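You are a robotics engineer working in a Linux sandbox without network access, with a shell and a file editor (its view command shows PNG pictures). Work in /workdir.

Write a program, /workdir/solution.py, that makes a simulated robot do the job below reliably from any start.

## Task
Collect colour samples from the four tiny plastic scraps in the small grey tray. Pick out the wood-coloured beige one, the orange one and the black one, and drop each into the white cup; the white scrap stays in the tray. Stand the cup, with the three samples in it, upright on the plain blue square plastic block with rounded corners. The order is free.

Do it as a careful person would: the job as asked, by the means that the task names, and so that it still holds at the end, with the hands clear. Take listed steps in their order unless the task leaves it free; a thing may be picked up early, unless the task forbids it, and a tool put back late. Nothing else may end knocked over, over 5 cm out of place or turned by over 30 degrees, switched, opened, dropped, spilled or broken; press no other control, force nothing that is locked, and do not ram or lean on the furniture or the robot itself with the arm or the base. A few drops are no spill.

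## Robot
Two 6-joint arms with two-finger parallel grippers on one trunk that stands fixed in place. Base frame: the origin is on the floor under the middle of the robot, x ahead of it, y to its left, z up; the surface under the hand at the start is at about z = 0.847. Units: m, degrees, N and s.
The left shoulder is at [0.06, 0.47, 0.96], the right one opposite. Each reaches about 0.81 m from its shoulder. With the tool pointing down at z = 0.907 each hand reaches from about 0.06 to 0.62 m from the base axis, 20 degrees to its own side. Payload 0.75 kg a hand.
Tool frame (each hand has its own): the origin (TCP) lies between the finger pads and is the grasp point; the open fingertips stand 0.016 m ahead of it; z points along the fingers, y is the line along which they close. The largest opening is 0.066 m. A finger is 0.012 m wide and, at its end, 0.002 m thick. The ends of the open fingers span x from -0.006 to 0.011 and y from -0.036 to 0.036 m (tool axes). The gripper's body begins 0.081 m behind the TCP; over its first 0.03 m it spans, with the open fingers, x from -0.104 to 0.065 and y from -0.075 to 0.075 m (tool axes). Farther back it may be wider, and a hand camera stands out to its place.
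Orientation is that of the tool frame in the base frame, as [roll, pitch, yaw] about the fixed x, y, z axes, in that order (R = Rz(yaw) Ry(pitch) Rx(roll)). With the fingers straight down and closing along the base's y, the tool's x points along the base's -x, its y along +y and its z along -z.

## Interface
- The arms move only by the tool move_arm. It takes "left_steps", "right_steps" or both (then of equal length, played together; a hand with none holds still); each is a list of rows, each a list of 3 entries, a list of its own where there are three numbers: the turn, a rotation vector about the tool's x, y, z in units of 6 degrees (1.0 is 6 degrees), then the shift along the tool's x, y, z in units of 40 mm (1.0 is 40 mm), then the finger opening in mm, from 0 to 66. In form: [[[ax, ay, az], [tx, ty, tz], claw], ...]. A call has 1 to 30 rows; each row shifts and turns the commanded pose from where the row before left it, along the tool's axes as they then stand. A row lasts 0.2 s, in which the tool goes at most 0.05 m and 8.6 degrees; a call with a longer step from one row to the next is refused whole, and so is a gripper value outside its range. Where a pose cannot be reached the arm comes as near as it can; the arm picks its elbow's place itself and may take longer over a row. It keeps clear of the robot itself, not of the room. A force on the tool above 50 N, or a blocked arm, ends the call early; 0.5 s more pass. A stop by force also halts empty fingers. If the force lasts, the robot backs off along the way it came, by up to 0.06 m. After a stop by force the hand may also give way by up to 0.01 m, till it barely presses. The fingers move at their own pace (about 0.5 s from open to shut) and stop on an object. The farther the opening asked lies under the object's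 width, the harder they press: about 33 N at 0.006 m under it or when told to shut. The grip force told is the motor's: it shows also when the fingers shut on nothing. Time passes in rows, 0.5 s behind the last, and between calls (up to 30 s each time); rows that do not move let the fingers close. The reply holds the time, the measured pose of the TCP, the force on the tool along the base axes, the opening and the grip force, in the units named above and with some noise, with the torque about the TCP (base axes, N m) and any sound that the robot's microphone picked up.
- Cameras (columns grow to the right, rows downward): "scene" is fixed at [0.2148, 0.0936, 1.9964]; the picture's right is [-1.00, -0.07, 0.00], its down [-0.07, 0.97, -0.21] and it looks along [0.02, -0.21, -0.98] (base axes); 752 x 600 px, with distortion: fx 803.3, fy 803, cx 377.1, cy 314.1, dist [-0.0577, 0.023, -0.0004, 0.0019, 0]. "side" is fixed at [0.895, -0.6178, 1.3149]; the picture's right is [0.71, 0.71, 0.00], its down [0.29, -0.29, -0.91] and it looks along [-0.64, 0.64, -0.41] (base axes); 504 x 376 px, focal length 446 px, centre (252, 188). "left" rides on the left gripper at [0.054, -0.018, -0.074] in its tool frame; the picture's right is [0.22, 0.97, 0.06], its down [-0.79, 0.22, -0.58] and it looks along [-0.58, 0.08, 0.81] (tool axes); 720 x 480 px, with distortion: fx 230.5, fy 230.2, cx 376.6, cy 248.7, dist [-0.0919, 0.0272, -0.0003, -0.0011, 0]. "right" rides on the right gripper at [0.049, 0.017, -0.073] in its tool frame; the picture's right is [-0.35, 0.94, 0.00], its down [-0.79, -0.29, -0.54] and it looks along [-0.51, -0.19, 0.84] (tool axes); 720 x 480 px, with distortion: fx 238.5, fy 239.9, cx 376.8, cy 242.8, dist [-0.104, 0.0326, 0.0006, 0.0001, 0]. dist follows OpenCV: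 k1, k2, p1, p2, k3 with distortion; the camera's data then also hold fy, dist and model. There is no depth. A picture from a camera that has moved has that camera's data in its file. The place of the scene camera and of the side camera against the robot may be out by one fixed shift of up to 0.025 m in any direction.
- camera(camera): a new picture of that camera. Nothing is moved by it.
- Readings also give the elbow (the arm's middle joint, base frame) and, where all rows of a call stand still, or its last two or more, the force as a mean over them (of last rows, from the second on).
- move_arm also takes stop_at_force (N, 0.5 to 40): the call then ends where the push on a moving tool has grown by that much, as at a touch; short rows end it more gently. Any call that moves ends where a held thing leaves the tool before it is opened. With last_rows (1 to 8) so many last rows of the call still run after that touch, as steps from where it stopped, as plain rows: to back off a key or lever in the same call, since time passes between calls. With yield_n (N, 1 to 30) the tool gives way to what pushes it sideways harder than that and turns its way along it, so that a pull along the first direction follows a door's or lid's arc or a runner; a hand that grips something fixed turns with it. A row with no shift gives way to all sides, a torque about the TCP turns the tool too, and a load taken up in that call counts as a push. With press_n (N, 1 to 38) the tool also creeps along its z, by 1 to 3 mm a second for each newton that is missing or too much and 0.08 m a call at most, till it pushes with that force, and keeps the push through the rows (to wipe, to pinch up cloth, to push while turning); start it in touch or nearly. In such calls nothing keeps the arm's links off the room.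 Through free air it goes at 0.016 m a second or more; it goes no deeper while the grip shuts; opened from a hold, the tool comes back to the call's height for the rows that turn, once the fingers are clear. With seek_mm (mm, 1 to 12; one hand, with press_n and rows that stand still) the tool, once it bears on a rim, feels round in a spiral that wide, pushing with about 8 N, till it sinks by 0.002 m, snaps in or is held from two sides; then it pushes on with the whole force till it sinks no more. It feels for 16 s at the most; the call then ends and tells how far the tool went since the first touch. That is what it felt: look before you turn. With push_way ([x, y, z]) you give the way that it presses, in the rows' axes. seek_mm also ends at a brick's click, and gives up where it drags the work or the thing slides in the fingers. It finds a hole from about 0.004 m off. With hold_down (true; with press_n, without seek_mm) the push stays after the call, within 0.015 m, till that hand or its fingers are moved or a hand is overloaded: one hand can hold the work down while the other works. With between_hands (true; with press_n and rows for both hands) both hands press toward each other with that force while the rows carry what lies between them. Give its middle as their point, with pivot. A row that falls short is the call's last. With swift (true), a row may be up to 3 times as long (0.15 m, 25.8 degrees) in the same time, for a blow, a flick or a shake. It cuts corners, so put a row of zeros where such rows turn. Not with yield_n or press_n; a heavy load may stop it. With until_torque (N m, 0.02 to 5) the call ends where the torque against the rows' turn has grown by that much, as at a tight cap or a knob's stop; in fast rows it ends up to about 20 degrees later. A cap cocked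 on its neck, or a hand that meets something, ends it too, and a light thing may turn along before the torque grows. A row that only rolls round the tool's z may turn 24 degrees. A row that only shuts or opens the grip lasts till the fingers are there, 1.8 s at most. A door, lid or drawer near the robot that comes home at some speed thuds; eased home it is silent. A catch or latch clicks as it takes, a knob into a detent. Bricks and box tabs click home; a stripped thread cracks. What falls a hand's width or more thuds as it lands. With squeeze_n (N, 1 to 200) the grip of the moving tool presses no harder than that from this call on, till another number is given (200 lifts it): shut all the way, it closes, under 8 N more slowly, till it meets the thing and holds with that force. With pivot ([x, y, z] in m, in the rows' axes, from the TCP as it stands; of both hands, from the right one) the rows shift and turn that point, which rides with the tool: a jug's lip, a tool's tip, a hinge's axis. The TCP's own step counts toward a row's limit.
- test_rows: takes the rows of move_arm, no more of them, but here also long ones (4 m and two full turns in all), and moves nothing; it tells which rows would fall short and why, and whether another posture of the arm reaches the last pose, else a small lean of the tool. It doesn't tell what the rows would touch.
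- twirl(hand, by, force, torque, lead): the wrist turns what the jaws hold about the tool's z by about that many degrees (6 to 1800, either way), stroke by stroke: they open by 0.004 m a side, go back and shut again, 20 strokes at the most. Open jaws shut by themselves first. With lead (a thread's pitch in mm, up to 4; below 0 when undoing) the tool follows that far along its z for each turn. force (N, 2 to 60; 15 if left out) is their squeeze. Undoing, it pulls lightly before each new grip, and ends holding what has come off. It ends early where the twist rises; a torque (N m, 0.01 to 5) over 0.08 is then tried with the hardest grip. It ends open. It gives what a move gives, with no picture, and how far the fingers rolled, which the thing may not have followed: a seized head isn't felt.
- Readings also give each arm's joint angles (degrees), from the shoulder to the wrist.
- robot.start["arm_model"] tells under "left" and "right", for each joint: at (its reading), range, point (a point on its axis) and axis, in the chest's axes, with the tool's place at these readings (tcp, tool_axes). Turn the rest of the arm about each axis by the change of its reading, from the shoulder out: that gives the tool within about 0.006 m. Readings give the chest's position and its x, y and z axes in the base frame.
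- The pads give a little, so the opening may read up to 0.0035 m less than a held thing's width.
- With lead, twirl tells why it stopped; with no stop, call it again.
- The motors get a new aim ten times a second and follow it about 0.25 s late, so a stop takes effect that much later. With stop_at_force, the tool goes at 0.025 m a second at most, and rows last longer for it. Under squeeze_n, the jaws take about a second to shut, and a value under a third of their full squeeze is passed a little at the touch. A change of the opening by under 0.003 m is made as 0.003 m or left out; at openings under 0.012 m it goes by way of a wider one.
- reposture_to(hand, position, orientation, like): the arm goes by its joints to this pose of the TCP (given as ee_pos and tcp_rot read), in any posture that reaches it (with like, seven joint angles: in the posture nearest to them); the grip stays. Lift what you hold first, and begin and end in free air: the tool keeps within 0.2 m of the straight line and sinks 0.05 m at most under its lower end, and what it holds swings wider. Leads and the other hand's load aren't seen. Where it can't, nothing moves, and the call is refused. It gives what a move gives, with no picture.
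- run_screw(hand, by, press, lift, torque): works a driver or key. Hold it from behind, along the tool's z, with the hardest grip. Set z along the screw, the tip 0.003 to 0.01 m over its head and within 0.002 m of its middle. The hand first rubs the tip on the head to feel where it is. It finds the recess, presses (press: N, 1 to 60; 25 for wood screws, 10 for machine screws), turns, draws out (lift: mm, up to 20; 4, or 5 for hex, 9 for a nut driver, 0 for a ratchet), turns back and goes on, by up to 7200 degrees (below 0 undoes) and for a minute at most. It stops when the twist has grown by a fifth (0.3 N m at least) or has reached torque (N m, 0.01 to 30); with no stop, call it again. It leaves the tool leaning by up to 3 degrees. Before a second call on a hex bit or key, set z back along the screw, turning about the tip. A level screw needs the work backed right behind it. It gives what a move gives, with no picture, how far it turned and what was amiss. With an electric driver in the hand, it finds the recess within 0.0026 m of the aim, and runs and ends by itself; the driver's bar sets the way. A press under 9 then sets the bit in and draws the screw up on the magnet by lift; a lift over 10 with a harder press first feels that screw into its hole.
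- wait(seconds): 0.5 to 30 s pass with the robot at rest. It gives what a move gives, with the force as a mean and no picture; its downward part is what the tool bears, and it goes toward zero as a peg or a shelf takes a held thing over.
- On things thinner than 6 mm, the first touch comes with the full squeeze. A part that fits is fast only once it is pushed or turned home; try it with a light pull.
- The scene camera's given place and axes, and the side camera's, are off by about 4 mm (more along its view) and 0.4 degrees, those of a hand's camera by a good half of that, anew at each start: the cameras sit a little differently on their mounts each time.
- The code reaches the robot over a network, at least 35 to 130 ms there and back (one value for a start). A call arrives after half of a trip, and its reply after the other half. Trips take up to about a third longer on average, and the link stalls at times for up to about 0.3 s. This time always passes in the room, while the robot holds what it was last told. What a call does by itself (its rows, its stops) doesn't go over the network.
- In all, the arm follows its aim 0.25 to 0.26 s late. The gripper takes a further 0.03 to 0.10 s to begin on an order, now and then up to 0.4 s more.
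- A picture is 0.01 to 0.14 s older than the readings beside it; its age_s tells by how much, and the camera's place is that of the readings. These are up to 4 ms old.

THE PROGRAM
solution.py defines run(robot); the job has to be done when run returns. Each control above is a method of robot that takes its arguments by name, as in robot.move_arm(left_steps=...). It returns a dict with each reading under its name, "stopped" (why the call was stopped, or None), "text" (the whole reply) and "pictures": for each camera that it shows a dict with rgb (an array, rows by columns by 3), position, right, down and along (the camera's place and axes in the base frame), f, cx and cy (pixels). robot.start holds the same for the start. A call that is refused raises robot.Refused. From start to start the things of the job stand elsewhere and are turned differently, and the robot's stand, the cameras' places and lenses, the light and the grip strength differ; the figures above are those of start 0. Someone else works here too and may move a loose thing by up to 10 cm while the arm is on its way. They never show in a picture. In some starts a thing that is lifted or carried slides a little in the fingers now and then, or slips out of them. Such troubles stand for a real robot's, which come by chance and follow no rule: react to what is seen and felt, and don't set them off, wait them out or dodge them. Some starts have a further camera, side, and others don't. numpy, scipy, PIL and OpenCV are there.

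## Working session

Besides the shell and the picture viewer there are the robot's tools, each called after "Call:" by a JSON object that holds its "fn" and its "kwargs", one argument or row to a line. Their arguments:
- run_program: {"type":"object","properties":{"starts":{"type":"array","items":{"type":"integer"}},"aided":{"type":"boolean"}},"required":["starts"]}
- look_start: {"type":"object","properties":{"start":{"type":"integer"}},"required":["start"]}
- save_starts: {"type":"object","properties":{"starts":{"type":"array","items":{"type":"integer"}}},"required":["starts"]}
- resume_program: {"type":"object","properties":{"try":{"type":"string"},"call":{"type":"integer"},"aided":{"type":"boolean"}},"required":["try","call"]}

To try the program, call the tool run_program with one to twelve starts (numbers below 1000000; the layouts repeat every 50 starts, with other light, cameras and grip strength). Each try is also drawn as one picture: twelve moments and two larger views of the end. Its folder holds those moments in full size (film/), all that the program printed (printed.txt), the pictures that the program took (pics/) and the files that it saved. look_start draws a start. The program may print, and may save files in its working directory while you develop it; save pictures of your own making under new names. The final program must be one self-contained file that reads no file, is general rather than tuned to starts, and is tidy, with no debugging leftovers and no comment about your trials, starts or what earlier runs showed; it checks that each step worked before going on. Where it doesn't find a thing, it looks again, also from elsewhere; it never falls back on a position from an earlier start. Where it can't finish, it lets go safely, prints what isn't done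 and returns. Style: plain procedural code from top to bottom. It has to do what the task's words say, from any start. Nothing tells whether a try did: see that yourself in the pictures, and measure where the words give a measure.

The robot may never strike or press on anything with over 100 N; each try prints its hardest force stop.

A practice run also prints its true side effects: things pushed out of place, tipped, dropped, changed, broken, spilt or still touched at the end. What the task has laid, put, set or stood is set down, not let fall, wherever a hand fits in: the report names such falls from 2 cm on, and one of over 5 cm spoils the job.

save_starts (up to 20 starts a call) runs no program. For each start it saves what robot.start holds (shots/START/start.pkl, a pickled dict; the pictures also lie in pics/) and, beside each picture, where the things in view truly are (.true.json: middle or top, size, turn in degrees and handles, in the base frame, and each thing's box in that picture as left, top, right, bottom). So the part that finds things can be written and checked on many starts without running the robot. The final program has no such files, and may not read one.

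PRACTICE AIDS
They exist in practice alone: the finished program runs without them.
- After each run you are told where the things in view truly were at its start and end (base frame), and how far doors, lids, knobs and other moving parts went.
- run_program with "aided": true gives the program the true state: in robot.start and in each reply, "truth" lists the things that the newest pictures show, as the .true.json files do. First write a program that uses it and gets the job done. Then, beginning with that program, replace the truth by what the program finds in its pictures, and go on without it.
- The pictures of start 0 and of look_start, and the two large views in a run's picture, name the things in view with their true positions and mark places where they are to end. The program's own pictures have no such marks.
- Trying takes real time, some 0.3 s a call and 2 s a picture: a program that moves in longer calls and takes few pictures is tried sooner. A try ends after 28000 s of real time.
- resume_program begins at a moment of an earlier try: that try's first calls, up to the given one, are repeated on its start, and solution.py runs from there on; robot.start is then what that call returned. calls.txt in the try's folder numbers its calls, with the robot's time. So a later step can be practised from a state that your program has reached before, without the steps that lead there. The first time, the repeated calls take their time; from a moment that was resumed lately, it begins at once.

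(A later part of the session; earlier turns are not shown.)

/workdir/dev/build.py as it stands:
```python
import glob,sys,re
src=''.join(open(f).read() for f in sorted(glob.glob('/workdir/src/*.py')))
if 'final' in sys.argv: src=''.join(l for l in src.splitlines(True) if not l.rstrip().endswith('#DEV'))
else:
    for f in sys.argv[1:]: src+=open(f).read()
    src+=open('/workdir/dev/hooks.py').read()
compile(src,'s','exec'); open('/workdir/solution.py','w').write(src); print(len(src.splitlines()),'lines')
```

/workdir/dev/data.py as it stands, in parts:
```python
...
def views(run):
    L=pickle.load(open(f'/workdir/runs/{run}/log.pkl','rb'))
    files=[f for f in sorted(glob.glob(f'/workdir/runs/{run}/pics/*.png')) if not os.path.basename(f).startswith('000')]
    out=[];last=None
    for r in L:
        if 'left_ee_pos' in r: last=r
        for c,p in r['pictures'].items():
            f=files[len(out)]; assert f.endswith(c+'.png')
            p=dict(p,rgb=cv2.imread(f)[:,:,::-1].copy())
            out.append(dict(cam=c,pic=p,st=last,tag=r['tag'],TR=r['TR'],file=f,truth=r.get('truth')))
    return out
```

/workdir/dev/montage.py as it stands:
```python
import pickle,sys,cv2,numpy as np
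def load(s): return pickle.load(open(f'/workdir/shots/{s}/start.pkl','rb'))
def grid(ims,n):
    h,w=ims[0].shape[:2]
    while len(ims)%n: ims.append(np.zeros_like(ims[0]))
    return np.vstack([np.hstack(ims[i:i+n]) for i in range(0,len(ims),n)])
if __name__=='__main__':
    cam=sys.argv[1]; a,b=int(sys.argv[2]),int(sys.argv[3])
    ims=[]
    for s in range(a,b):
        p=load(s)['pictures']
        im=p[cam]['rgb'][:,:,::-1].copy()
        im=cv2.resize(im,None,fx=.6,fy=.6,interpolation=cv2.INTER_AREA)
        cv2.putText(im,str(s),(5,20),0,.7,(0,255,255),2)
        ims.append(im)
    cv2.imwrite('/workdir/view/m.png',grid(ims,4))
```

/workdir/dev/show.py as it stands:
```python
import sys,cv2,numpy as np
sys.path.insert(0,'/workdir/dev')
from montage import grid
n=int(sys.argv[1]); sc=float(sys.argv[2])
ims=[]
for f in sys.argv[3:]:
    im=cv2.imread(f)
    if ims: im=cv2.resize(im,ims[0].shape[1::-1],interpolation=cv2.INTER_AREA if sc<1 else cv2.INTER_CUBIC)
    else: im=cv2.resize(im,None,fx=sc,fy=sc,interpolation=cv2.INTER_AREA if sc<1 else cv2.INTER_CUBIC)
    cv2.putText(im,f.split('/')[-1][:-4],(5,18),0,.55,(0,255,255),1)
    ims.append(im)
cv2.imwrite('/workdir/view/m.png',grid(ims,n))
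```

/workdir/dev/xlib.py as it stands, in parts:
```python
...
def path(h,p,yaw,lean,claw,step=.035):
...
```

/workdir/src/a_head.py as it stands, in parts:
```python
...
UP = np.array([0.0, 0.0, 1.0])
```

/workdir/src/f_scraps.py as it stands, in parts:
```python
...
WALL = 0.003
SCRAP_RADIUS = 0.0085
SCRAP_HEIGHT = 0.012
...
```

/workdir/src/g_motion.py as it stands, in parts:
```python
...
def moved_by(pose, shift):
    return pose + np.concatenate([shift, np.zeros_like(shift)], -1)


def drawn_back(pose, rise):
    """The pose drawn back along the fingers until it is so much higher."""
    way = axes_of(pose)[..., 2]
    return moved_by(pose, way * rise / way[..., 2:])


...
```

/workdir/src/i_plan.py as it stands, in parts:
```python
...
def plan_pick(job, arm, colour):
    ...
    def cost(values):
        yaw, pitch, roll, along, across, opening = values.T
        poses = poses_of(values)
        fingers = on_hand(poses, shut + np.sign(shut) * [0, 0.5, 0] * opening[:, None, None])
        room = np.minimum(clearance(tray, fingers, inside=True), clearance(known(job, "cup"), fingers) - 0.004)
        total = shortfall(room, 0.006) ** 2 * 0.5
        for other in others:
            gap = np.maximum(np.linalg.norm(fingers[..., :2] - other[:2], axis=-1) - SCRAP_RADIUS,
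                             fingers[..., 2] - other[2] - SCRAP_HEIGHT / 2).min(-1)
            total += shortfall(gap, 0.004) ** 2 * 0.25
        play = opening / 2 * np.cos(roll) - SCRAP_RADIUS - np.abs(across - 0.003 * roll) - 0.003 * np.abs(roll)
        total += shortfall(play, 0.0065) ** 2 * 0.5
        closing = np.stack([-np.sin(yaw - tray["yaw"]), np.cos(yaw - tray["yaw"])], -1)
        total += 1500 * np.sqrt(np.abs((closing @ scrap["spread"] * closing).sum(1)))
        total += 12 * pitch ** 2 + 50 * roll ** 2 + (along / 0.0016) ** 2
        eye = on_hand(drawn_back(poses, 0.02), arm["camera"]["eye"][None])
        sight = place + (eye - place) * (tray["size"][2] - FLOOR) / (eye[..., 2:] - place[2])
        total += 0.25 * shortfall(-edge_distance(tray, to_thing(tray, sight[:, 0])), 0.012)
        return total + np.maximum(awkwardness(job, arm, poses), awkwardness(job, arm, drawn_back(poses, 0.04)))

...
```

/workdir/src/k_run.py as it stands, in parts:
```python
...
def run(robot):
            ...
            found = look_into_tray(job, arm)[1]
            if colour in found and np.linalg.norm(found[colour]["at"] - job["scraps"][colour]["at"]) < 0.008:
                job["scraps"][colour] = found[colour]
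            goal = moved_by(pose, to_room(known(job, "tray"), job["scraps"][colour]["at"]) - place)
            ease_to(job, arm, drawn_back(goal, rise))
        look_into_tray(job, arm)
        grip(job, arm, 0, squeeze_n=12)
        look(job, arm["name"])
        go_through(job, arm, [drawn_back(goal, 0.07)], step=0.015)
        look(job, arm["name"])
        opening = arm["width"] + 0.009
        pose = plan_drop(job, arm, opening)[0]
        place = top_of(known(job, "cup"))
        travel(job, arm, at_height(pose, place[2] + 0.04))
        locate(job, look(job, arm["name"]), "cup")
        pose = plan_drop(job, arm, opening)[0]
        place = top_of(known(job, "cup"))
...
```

View /workdir/runs/007_start5/film.png

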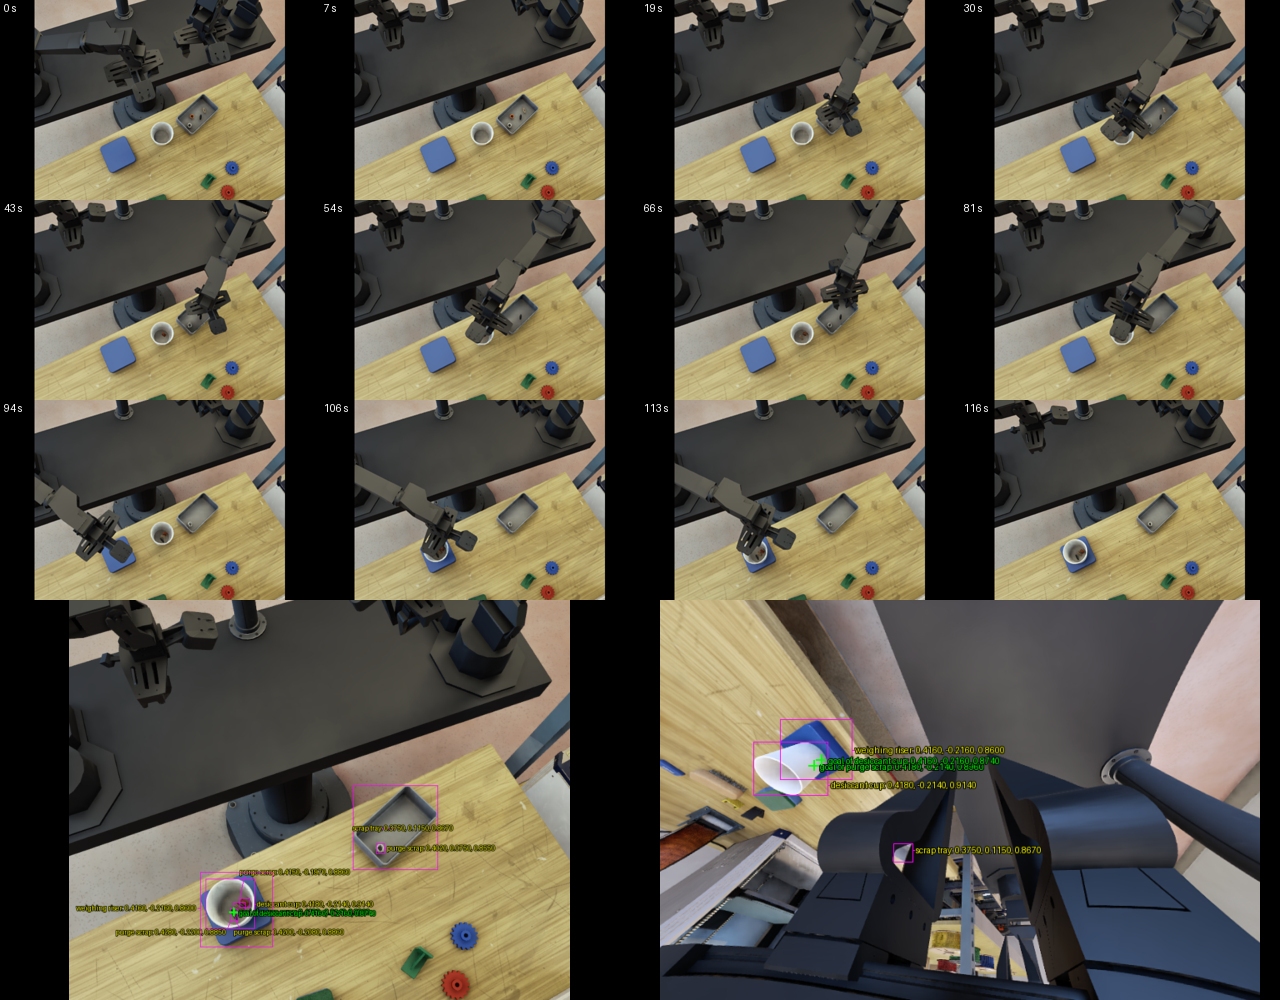

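```bash
cd /workdir && cat > dev/tr.py <<'EOF'
import pickle,sys,numpy as np
L,V=pickle.load(open(f'/workdir/runs/{sys.argv[1]}/calls.pkl','rb'))
lo,hi=(int(sys.argv[2]),int(sys.argv[3])) if len(sys.argv)>2 else (0,9999)
seen=set()
for n,(name,kw,r) in enumerate(L):
    for t in r.get('truth',[]):
        if 'centre' in t and t['name'] in ('purge scrap','scrap tray','desiccant cup','weighing riser'):
            k=(t['name'].split()[-1],tuple(int(round(1e3*c)) for c in t['centre']),t['yaw'],t['tilt'])
            if k not in seen and lo<=n<=hi: print(n,*k,t['size'] if n==0 else '')
            seen.add(k)
EOF
python3 dev/tr.py 007_start5; python3 dev/show.py 4 0.6 runs/007_start5/pics/0{13,15,17,38,40,61,69,74,84,86,88,96}_*.png
```

```text
0 scrap (370, 149, 855) -53.0 0 [0.016, 0.016, 0.012]
0 cup (409, -44, 885) 153.0 0 [0.08, 0.078, 0.079]
0 scrap (376, 94, 855) -66.0 0 [0.016, 0.016, 0.012]
0 scrap (390, 125, 855) -74.0 0 [0.016, 0.016, 0.012]
0 tray (379, 112, 867) -68.0 0 [0.149, 0.085, 0.044]
0 scrap (406, 71, 855) -68.0 0 [0.016, 0.016, 0.012]
0 riser (416, -216, 860) 97.0 0 [0.102, 0.102, 0.029]
16 scrap (375, 97, 856) -63.0 2 
16 scrap (389, 125, 855) -74.0 0 
16 scrap (405, 71, 855) -68.0 0 
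18 scrap (373, 97, 910) -62.0 3 
20 scrap (408, -56, 972) -126.0 23 
22 scrap (411, -53, 950) -132.0 21 
24 scrap (411, -53, 903) -132.0 17 
25 scrap (405, -33, 857) 33.0 90 
39 scrap (371, 149, 855) -54.0 0 
41 scrap (370, 139, 912) -72.0 9 
41 tray (378, 112, 867) -68.0 0 
43 scrap (408, -49, 972) -134.0 28 
45 scrap (412, -47, 949) -125.0 25 
46 scrap (412, -47, 949) -124.0 25 
47 scrap (413, -49, 902) -124.0 21 
48 scrap (412, -46, 857) -166.0 90 
48 scrap (403, -29, 857) 46.0 90 
62 scrap (389, 126, 856) -74.0 4 
63 scrap (389, 125, 856) -74.0 4 
64 scrap (371, 127, 913) -73.0 5 
64 tray (375, 115, 867) -68.0 0 
64 scrap (402, 75, 855) -68.0 0 
66 scrap (411, -50, 970) 62.0 35 
68 scrap (413, -53, 945) 92.0 32 
70 scrap (412, -54, 906) 93.0 29 
71 scrap (410, -38, 857) -136.0 90 
71 scrap (403, -28, 857) 45.0 90 
71 scrap (421, -47, 856) -24.0 0 
83 scrap (412, -36, 857) -132.0 90 
83 cup (412, -41, 885) 159.0 0 
83 scrap (403, -26, 857) 50.0 90 
83 scrap (423, -45, 856) -20.0 0 
85 scrap (410, -36, 903) -133.0 90 
85 cup (410, -41, 931) 159.0 1 
85 scrap (401, -26, 903) 50.0 90 
85 scrap (421, -45, 902) -20.0 1 
86 scrap (410, -35, 904) -133.0 90 
86 cup (410, -41, 932) 159.0 1 
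86 scrap (401, -26, 904) 50.0 90 
87 scrap (417, -204, 907) -149.0 89 
87 cup (415, -208, 935) 144.0 2 
87 scrap (411, -192, 906) 35.0 91 
87 scrap (425, -215, 905) -35.0 2 
88 cup (415, -208, 934) 144.0 2 
88 scrap (411, -193, 906) 35.0 91 
88 scrap (425, -216, 905) -35.0 2 
89 scrap (417, -204, 906) -149.0 89 
89 cup (415, -209, 934) 144.0 2 
90 scrap (419, -209, 894) -149.0 89 
90 cup (417, -213, 922) 143.0 1 
90 scrap (413, -197, 894) 34.0 91 
90 scrap (427, -220, 893) -35.0 1 
91 scrap (420, -209, 887) -149.0 89 
91 cup (418, -214, 914) 144.0 1 
91 scrap (414, -197, 886) 35.0 91 
91 scrap (428, -220, 885) -35.0 1 
92 cup (418, -214, 915) 143.0 1 
92 scrap (415, -197, 887) 34.0 91 
94 scrap (420, -208, 886) -148.0 90 
94 cup (418, -214, 914) 143.0 0 
94 scrap (415, -197, 886) 34.0 90 
94 scrap (428, -220, 885) -35.0 0 [ WARN:0@0.021] global loadsave.cpp:275 findDecoder imread_('runs/007_start5/pics/015_*.png'): can't open/read file: check file path/integrity
Traceback (most recent call last):
  File "/workdir/dev/show.py", line 8, in <module>
    if ims: im=cv2.resize(im,ims[0].shape[1::-1],interpolation=cv2.INTER_AREA if sc<1 else cv2.INTER_CUBIC)
               ~~~~~~~~~~^^^^^^^^^^^^^^^^^^^^^^^^^^^^^^^^^^^^^^^^^^^^^^^^^^^^^^^^^^^^^^^^^^^^^^^^^^^^^^^^^^
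cv2.error: OpenCV(4.12.0) /io/opencv/modules/imgproc/src/resize.cpp:4208: error: (-215:Assertion failed) !ssize.empty() in function 'resize'
```

View /workdir/view/m.png

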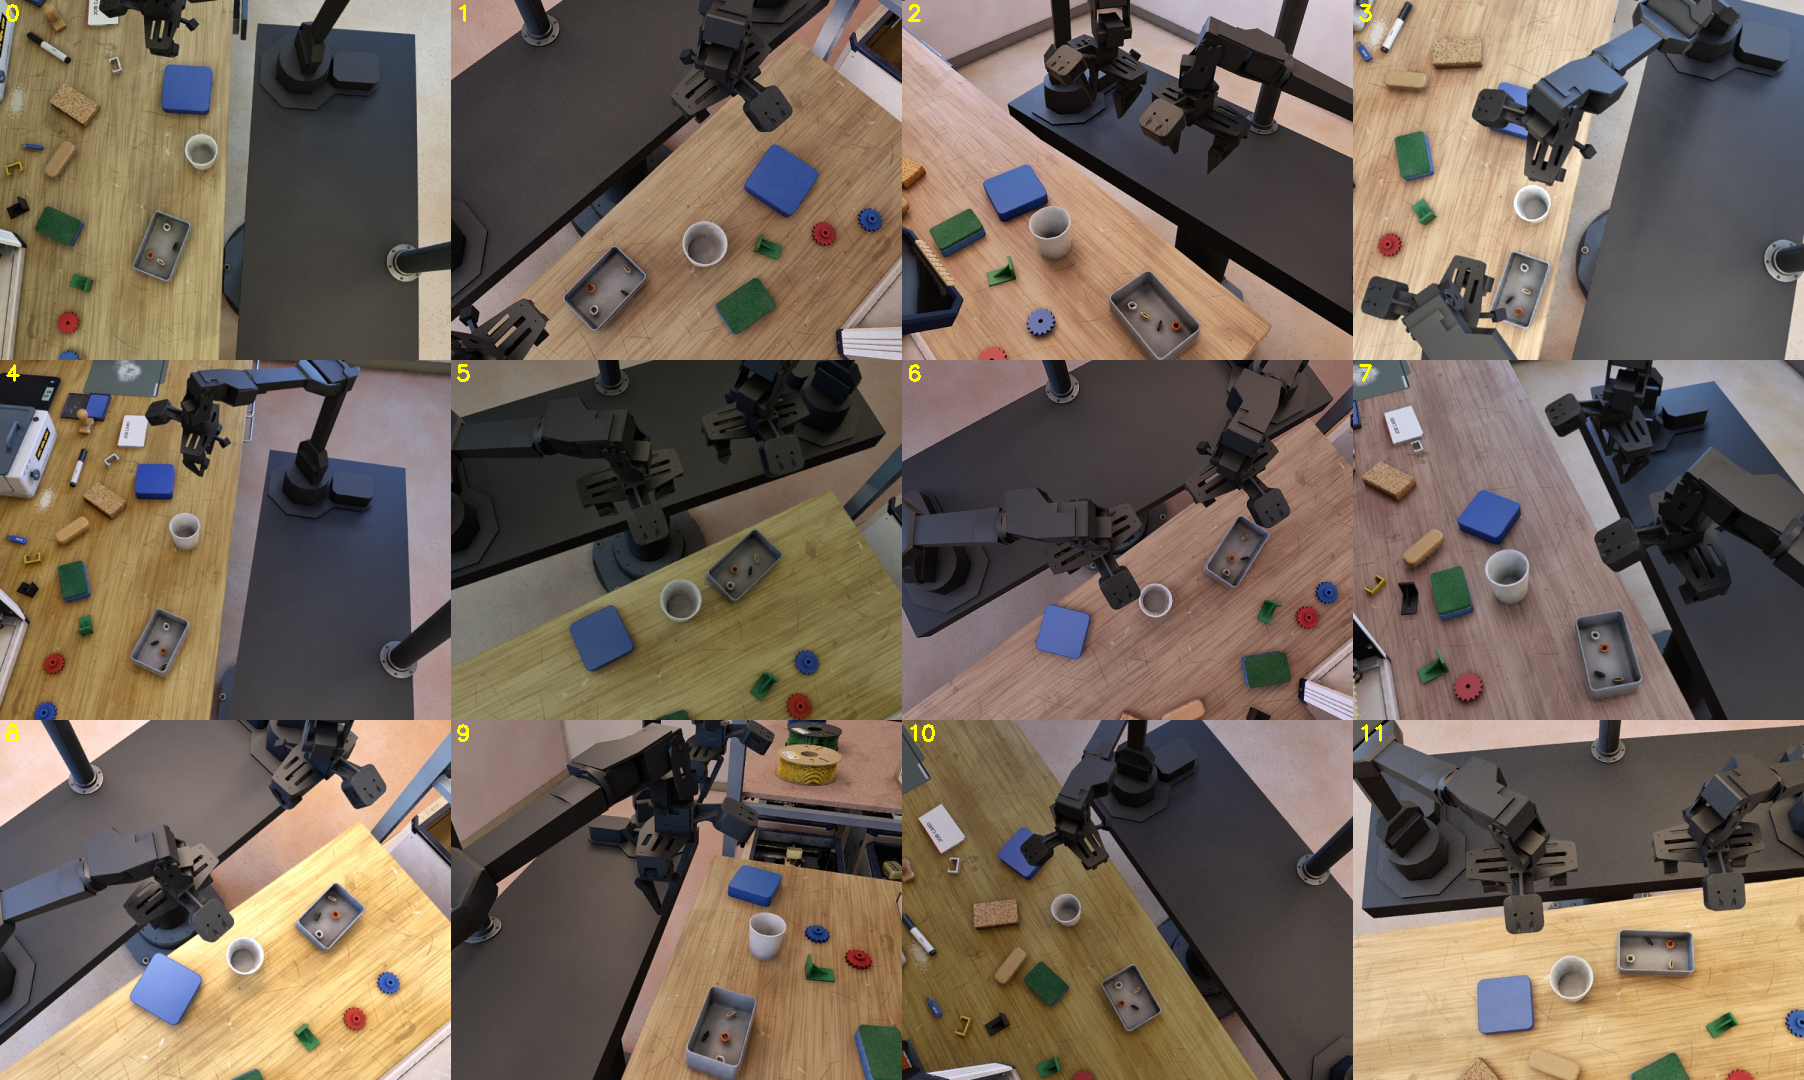

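```bash
cd /workdir && cat > dev/pic.py <<'EOF'
"""pic.py ncols scale run n n n [run n n ...] : pictures by dev call number"""
import sys,pickle,glob,os,cv2,numpy as np
sys.path.insert(0,'/workdir/dev')
from montage import grid
def rundir(r): return sorted(glob.glob(f'/workdir/runs/*{r}' if 'start' in str(r) else f'/workdir/runs/*_start{r}'))[-1]
def files(run):
    d=rundir(run); L,V=pickle.load(open(d+'/calls.pkl','rb'))
    F=[f for f in sorted(glob.glob(d+'/pics/*.png')) if not os.path.basename(f).startswith('000')]
    N=[n for n,l in enumerate(L) if l[0]=='camera']
    return dict(zip(N,F)) if len(N)==len(F) else {n:f for n in N for f in F if int(os.path.basename(f)[:3])==n},L,V
if __name__=='__main__':
    ims=[]; sc=float(sys.argv[2])
    for a in sys.argv[3:]:
        if 'start' in a: F=files(a)[0]; run=a; continue
        if int(a) not in F: print('no picture',a); continue
        im=cv2.resize(cv2.imread(F[int(a)]),(int(720*sc),int(480*sc)),interpolation=cv2.INTER_AREA if sc<1 else cv2.INTER_CUBIC)
        cv2.putText(im,f'{run} {a}',(5,18),0,.55,(0,255,255),1); ims.append(im)
    cv2.imwrite('/workdir/view/m.png',grid(ims,int(sys.argv[1])))
EOF
ls runs/007_start5/pics/*.png | xargs -n1 basename | tr '\n' ' '; python3 dev/pic.py 4 0.6 007_start5 13 15 17 38 40 61 69 74 84 86 88 96
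```

```text
000_left.png 000_right.png 000_scene.png 000_side.png 004_scene.png 006_left.png 009_left.png 011_left.png 013_left.png 016_left.png 018_left.png 020_left.png 023_left.png 025_left.png 027_left.png 031_left.png 033_left.png 036_left.png 038_left.png 040_left.png 043_left.png 045_left.png 047_left.png 050_left.png 052_left.png 055_left.png 058_left.png 060_left.png 063_left.png 066_left.png 068_left.png 070_left.png 072_left.png 075_left.png 077_left.png 080_left.png 082_left.png 085_left.png 088_left.png 092_right.png 094_right.png 096_right.png 100_right.png 102_right.png 105_right.png 106_scene.png 110_right.png 114_right.png 116_scene.png 
```

View /workdir/view/m.png

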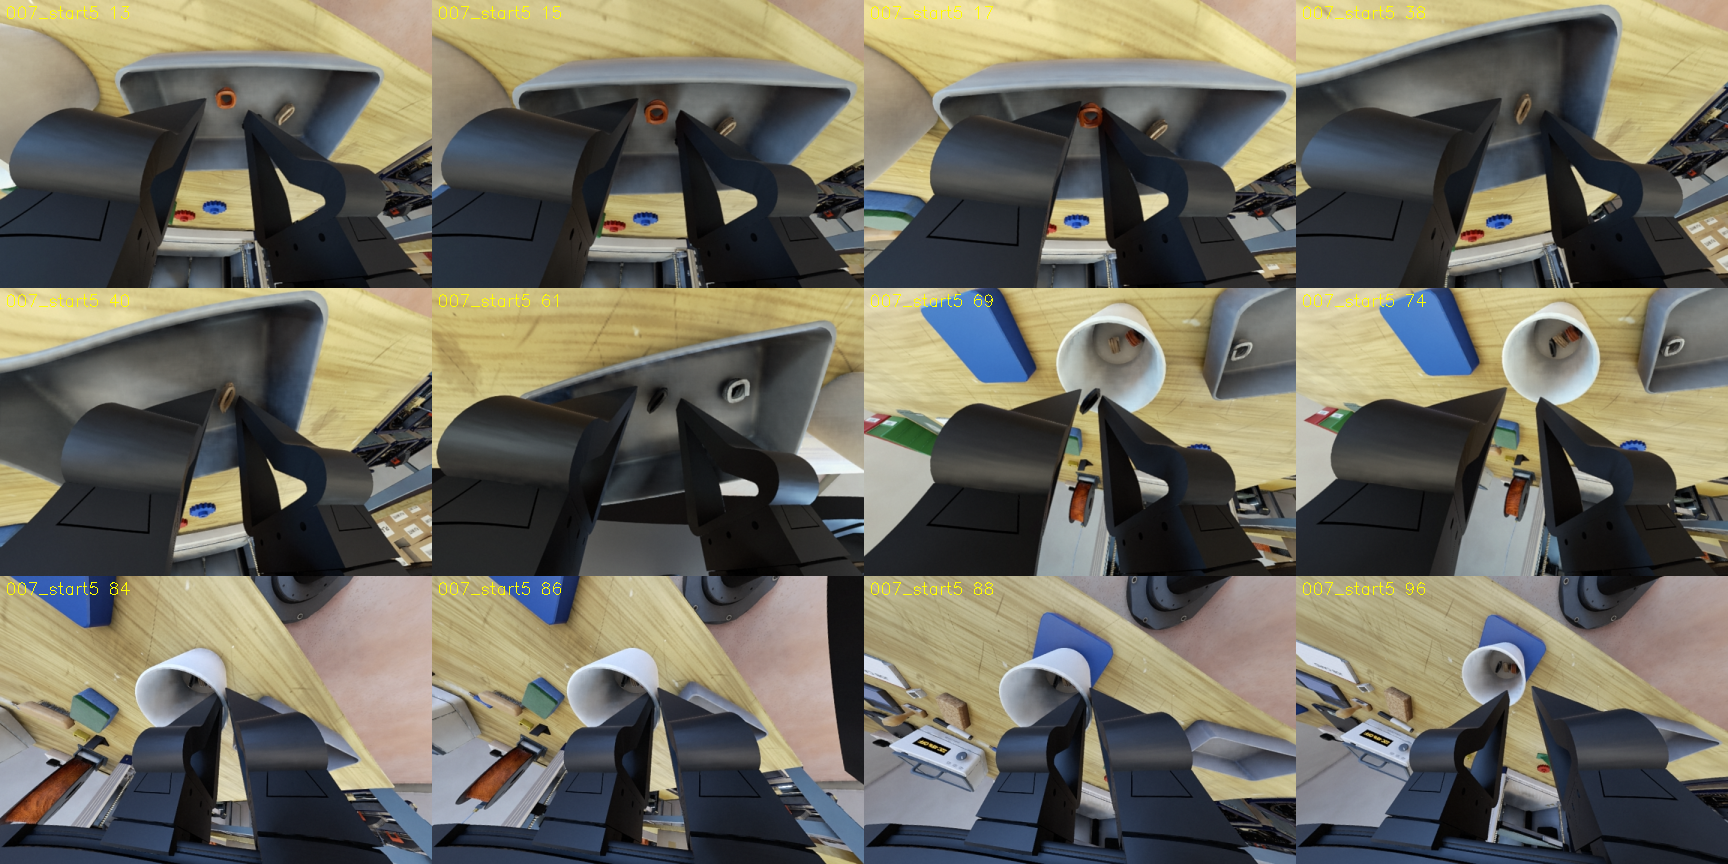

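```bash
cd /workdir && python3 - <<'EOF'
import re
p='src/i_plan.py'; s=open(p).read()
s=s.replace('''        closing = np.stack([-np.sin(yaw - tray["yaw"]), np.cos(yaw - tray["yaw"])], -1)
        total += 1500 * np.sqrt(np.abs((closing @ scrap["spread"] * closing).sum(1)))
''','')
open(p,'w').write(s)
p='src/f_scraps.py'; s=open(p).read()
s=s.replace('SCRAP_RADIUS = 0.0085','SCRAP_RADIUS = 0.008')
open(p,'w').write(s)
p='src/k_run.py'; s=open(p).read()
s=s.replace('[drawn_back(goal, 0.07)], step=0.015','[moved_by(goal, UP * 0.03), moved_by(drawn_back(goal, 0.045), UP * 0.03)], step=0.015')
open(p,'w').write(s)
EOF
python3 dev/build.py
```

```text
931 lines
```

Call:
{"fn": "run_program", "kwargs": {
  "starts": [0,1,2,3,4,6,7,18],
  "aided": true
}}

```text
start 0: the program ran to its end; ended at 113 s after 97 calls; force stops 0; side effects: none; picture: runs/008_start0/film.png
truly, at the start (base frame, m): purge scrap middle [0.367, 0.039, 0.857], turned 103.0 degrees; desiccant cup middle [0.291, -0.22, 0.884], turned -45.0 degrees; purge scrap middle [0.393, 0.025, 0.857], turned 157.0 degrees; purge scrap middle [0.338, 0.0, 0.857], turned -157.0 degrees; weighing riser top [0.343, -0.39, 0.876], turned -4.0 degrees; weighing riser middle [0.343, -0.39, 0.862], turned 0.0 degrees; printed clip middle [0.532, -0.446, 0.855], turned 113.0 degrees; printed gear middle [0.553, 0.277, 0.855], turned -93.0 degrees; sanding block middle [0.619, -0.33, 0.862], turned -29.0 degrees; filament spool middle [0.459, 0.836, 0.99], turned -33.0 degrees; printed gear middle [0.565, 0.192, 0.855], turned -76.0 degrees; job card middle [0.585, -0.624, 0.856], turned -83.0 degrees; pad of job cards middle [0.589, -0.621, 0.852], turned -85.0 degrees; nail brush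 middle [0.633, -0.186, 0.864], turned -117.0 degrees; purge scrap middle [0.361, -0.043, 0.857], turned -107.0 degrees; marker pen middle [0.713, -0.487, 0.856], turned -30.0 degrees
truly, at the end (base frame, m): purge scrap middle [0.326, -0.398, 0.887], turned -146.0 degrees; desiccant cup middle [0.343, -0.39, 0.914], turned -75.0 degrees; purge scrap middle [0.334, -0.374, 0.888], turned 119.0 degrees; purge scrap middle [0.342, -0.389, 0.887], turned 60.0 degrees; weighing riser top [0.343, -0.39, 0.876], turned -4.0 degrees; weighing riser middle [0.343, -0.39, 0.862], turned 0.0 degrees; purge scrap middle [0.365, -0.041, 0.857], turned -107.0 degrees; scrap tray middle [0.37, 0.007, 0.869], turned -107.0 degrees

start 1: the program ran to its end; ended at 110 s after 98 calls; force stops 0; side effects: none; picture: runs/008_start1/film.png
truly, at the start (base frame, m): purge scrap middle [0.351, -0.21, 0.86], turned -42.0 degrees; desiccant cup middle [0.421, -0.079, 0.889], turned 160.0 degrees; purge scrap middle [0.332, -0.284, 0.86], turned 113.0 degrees; purge scrap middle [0.384, -0.242, 0.86], turned -29.0 degrees; weighing riser top [0.427, 0.133, 0.878], turned 8.0 degrees; purge scrap middle [0.367, -0.305, 0.86], turned -86.0 degrees; scrap tray middle [0.354, -0.262, 0.873], turned -86.0 degrees; weighing riser middle [0.427, 0.133, 0.864], turned 12.0 degrees; printed bracket middle [0.504, 0.017, 0.87], turned 28.0 degrees; sanding block middle [0.603, -0.435, 0.865], turned 27.0 degrees; printed gear middle [0.559, 0.119, 0.857], turned -18.0 degrees; sponge middle [0.55, -0.094, 0.866]; nail brush middle [0.647, -0.258, 0.867], turned -76.0 degrees; printed clip middle [0.647, -0.521, 0.858], turned 65.0 degrees; printed gear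 middle [0.603, 0.209, 0.857], turned -51.0 degrees; usb stick middle [0.702, -0.239, 0.854], turned 109.0 degrees
truly, at the end (base frame, m): purge scrap middle [0.437, 0.13, 0.89], turned 161.0 degrees; desiccant cup middle [0.42, 0.134, 0.918], turned 178.0 degrees; purge scrap middle [0.417, 0.15, 0.889], turned -110.0 degrees; purge scrap middle [0.402, 0.131, 0.89], turned 35.0 degrees; weighing riser top [0.427, 0.133, 0.878], turned 8.0 degrees; scrap tray middle [0.354, -0.262, 0.873], turned -85.0 degrees; purge scrap middle [0.367, -0.305, 0.86], turned -85.0 degrees; weighing riser middle [0.427, 0.133, 0.864], turned 12.0 degrees

start 2: the program ran to its end; ended at 112 s after 98 calls; force stops 0; side effects: none; picture: runs/008_start2/film.png
truly, at the start (base frame, m): purge scrap middle [0.436, 0.105, 0.857], turned 49.0 degrees; desiccant cup middle [0.432, -0.134, 0.887], turned -60.0 degrees; purge scrap middle [0.416, 0.159, 0.857], turned -169.0 degrees; purge scrap middle [0.434, 0.136, 0.857], turned -22.0 degrees; weighing riser top [0.394, -0.299, 0.876], turned -22.0 degrees; purge scrap middle [0.436, 0.074, 0.857], turned -103.0 degrees; scrap tray middle [0.436, 0.122, 0.871], turned -103.0 degrees; weighing riser middle [0.394, -0.299, 0.862], turned -18.0 degrees; printed bracket middle [0.548, -0.162, 0.866], turned -31.0 degrees; printed gear middle [0.565, -0.029, 0.855], turned 114.0 degrees; sponge middle [0.546, -0.304, 0.863]
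truly, at the end (base frame, m): purge scrap middle [0.436, 0.105, 0.857], turned 49.0 degrees; desiccant cup middle [0.398, -0.296, 0.916], turned -70.0 degrees; purge scrap middle [0.392, -0.286, 0.888], turned 149.0 degrees; purge scrap middle [0.434, 0.136, 0.857], turned -22.0 degrees; weighing riser top [0.394, -0.299, 0.876], turned -22.0 degrees; weighing riser middle [0.394, -0.299, 0.862], turned -18.0 degrees; scrap tray middle [0.436, 0.122, 0.871], turned -103.0 degrees; purge scrap middle [0.436, 0.074, 0.857], turned -103.0 degrees
truly, parts that move: printer nine screen turns from -12 (shut) to 25 (open) degrees: -0 at the start, -0 to -0 on the way, -0 at the end

start 3: the program ran to its end; ended at 110 s after 98 calls; force stops 0; side effects: none; picture: runs/008_start3/film.png
truly, at the start (base frame, m): purge scrap middle [0.3, 0.196, 0.859], turned 126.0 degrees; desiccant cup middle [0.33, 0.029, 0.885], turned 25.0 degrees; purge scrap middle [0.304, 0.239, 0.859], turned -97.0 degrees; purge scrap middle [0.328, 0.221, 0.859], turned 12.0 degrees; weighing riser top [0.43, -0.169, 0.879], turned -7.0 degrees; scrap tray middle [0.311, 0.195, 0.872], turned -93.0 degrees; purge scrap middle [0.317, 0.151, 0.859], turned -93.0 degrees; weighing riser middle [0.43, -0.169, 0.864], turned -3.0 degrees; printed gear middle [0.564, 0.3, 0.858], turned 150.0 degrees; printed bracket middle [0.557, 0.095, 0.869], turned -36.0 degrees; printed gear middle [0.603, 0.18, 0.858], turned -61.0 degrees; sponge middle [0.612, -0.014, 0.865]
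truly, at the end (base frame, m): purge scrap middle [0.432, -0.181, 0.891], turned 128.0 degrees; desiccant cup middle [0.432, -0.169, 0.915], turned 3.0 degrees; purge scrap middle [0.446, -0.163, 0.891], turned -105.0 degrees; purge scrap middle [0.424, -0.156, 0.891], turned -179.0 degrees; weighing riser top [0.43, -0.169, 0.879], turned -7.0 degrees; scrap tray middle [0.311, 0.195, 0.872], turned -93.0 degrees; purge scrap middle [0.317, 0.151, 0.859], turned -93.0 degrees; weighing riser middle [0.43, -0.169, 0.864], turned -3.0 degrees

start 4: the program ran to its end; ended at 121 s after 98 calls; force stops 0; side effects: none; picture: runs/008_start4/film.png
truly, at the start (base frame, m): purge scrap middle [0.34, 0.117, 0.864], turned -14.0 degrees; desiccant cup middle [0.362, -0.226, 0.892], turned 87.0 degrees; purge scrap middle [0.352, 0.084, 0.864], turned 23.0 degrees; purge scrap middle [0.375, 0.069, 0.864], turned 169.0 degrees; weighing riser top [0.489, -0.394, 0.885], turned 5.0 degrees; weighing riser middle [0.489, -0.394, 0.87], turned 9.0 degrees; sanding block middle [0.612, -0.304, 0.869], turned -27.0 degrees; purge scrap middle [0.357, 0.024, 0.864], turned -104.0 degrees; scrap tray middle [0.358, 0.068, 0.878], turned -104.0 degrees
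truly, at the end (base frame, m): purge scrap middle [0.341, 0.13, 0.864], turned -20.0 degrees; desiccant cup middle [0.495, -0.391, 0.925], turned 65.0 degrees; purge scrap middle [0.481, -0.393, 0.896], turned 45.0 degrees; purge scrap middle [0.494, -0.404, 0.896], turned 46.0 degrees; weighing riser top [0.489, -0.395, 0.885], turned 5.0 degrees; scrap tray middle [0.358, 0.07, 0.878], turned -104.0 degrees; purge scrap middle [0.357, 0.025, 0.864], turned -104.0 degrees
truly, parts that move: dryer heat dial turns from -50 (shut) to 50 (open) degrees: -50 at the start, -50 to -50 on the way, -50 at the end

start 6: the program ran to its end; ended at 117 s after 98 calls; force stops 0; side effects: none; picture: runs/008_start6/film.png
truly, at the start (base frame, m): purge scrap middle [0.365, 0.181, 0.867], turned 54.0 degrees; desiccant cup middle [0.384, -0.078, 0.893], turned 74.0 degrees; purge scrap middle [0.392, 0.128, 0.867], turned -148.0 degrees; purge scrap middle [0.408, 0.155, 0.867], turned 27.0 degrees; weighing riser top [0.34, -0.287, 0.886], turned 42.0 degrees; scrap tray middle [0.385, 0.14, 0.881], turned -65.0 degrees; purge scrap middle [0.414, 0.1, 0.867], turned -65.0 degrees; weighing riser middle [0.34, -0.287, 0.872], turned 46.0 degrees; printed bracket middle [0.539, 0.132, 0.879], turned -55.0 degrees; printed gear middle [0.596, 0.206, 0.865], turned -42.0 degrees; printed gear middle [0.574, 0.278, 0.865], turned -108.0 degrees; nail brush middle [0.625, -0.15, 0.874], turned -96.0 degrees; sponge middle [0.639, 0.058, 0.873]
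truly, at the end (base frame, m): purge scrap middle [0.334, -0.302, 0.898], turned -148.0 degrees; desiccant cup middle [0.34, -0.294, 0.922], turned 60.0 degrees; purge scrap middle [0.324, -0.292, 0.896], turned -77.0 degrees; purge scrap middle [0.335, -0.282, 0.896], turned -22.0 degrees; weighing riser top [0.34, -0.287, 0.886], turned 42.0 degrees; weighing riser middle [0.34, -0.287, 0.872], turned 46.0 degrees; scrap tray middle [0.385, 0.14, 0.881], turned -65.0 degrees; purge scrap middle [0.414, 0.1, 0.867], turned -65.0 degrees

start 7: the program ran to its end; ended at 129 s after 100 calls; force stops 0; side effects: none; picture: runs/008_start7/film.png
truly, at the start (base frame, m): purge scrap middle [0.337, 0.159, 0.854], turned -62.0 degrees; desiccant cup middle [0.476, -0.078, 0.884], turned 33.0 degrees; purge scrap middle [0.341, 0.097, 0.854], turned -32.0 degrees; purge scrap middle [0.364, 0.14, 0.854], turned -83.0 degrees; weighing riser top [0.482, -0.263, 0.872], turned 134.0 degrees; scrap tray middle [0.343, 0.113, 0.868], turned -96.0 degrees; purge scrap middle [0.348, 0.068, 0.854], turned -96.0 degrees; weighing riser middle [0.482, -0.263, 0.858], turned 138.0 degrees; sponge middle [0.589, -0.094, 0.86]; printed gear middle [0.589, 0.099, 0.852], turned -96.0 degrees; nail brush middle [0.629, -0.211, 0.861], turned -144.0 degrees
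truly, at the end (base frame, m): purge scrap middle [0.488, -0.248, 0.884], turned -40.0 degrees; desiccant cup middle [0.482, -0.258, 0.913], turned 17.0 degrees; purge scrap middle [0.371, 0.14, 0.854], turned -125.0 degrees; weighing riser top [0.482, -0.263, 0.872], turned 134.0 degrees; scrap tray middle [0.342, 0.113, 0.868], turned -96.0 degrees; purge scrap middle [0.348, 0.067, 0.854], turned -96.0 degrees
truly, parts that move: dryer heat dial turns from -50 (shut) to 50 (open) degrees: -50 at the start, -50 to -50 on the way, -50 at the end

start 18: the program ran to its end; ended at 41 s after 30 calls; force stops 0; side effects: none; picture: runs/008_start18/film.png
truly, at the start (base frame, m): purge scrap middle [0.365, -0.018, 0.86], turned -162.0 degrees; desiccant cup middle [0.421, -0.266, 0.886], turned -37.0 degrees; purge scrap middle [0.361, 0.05, 0.86], turned -149.0 degrees; purge scrap middle [0.393, -0.016, 0.86], turned -57.0 degrees; weighing riser top [0.291, -0.476, 0.88], turned -162.0 degrees; weighing riser middle [0.291, -0.476, 0.865], turned -158.0 degrees; printed clip middle [0.497, -0.52, 0.858], turned 69.0 degrees; filament spool middle [0.531, 0.777, 0.993], turned -38.0 degrees; sanding block middle [0.607, -0.444, 0.865], turned -22.0 degrees; purge scrap middle [0.375, -0.063, 0.86], turned -104.0 degrees; nail brush middle [0.618, -0.23, 0.867], turned -157.0 degrees; printed gear middle [0.599, 0.201, 0.858], turned -53.0 degrees; sponge middle [0.568, -0.134, 0.866]; scrap tray middle [0.377, -0.016, 0.873], turned -104.0 degrees
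truly, at the end (base frame, m): purge scrap middle [0.353, -0.018, 0.86], turned -162.0 degrees; desiccant cup middle [0.421, -0.266, 0.886], turned -37.0 degrees; purge scrap middle [0.345, 0.046, 0.86], turned -145.0 degrees; purge scrap middle [0.381, -0.016, 0.86], turned -56.0 degrees; weighing riser top [0.291, -0.476, 0.88], turned -162.0 degrees; scrap tray middle [0.363, -0.018, 0.873], turned -104.0 degrees; purge scrap middle [0.363, -0.063, 0.86], turned -105.0 degrees; printed bracket middle [0.622, -0.017, 0.87], turned -48.0 degrees; printed gear middle [0.609, 0.065, 0.858], turned -99.0 degrees; sponge middle [0.568, -0.134, 0.866]; printed gear middle [0.599, 0.201, 0.858], turned -53.0 degrees; nail brush middle [0.618, -0.23, 0.867], turned -157.0 degrees; printed bracket middle [0.765, -0.145, 0.87], turned -31.0 degrees; printed clip middle [0.764, -0.233, 0.858], turned 50.0 degrees
Traceback (most recent call last):
  File "solution.py", line 928, in run
    try: plain_run(DevRobot(robot))
         ~~~~~~~~~^^^^^^^^^^^^^^^^^
  File "solution.py", line 836, in run
    plans = {hand: plan_pick(job, job[hand], colour) for hand in HANDS}
                   ~~~~~~~~~^^^^^^^^^^^^^^^^^^^^^^^^
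  File "solution.py", line 724, in plan_pick
    tray, scrap = known(job, "tray"), job["scraps"][colour]
                                      ~~~~~~~~~~~~~^^^^^^^^
KeyError: 'beige'
```

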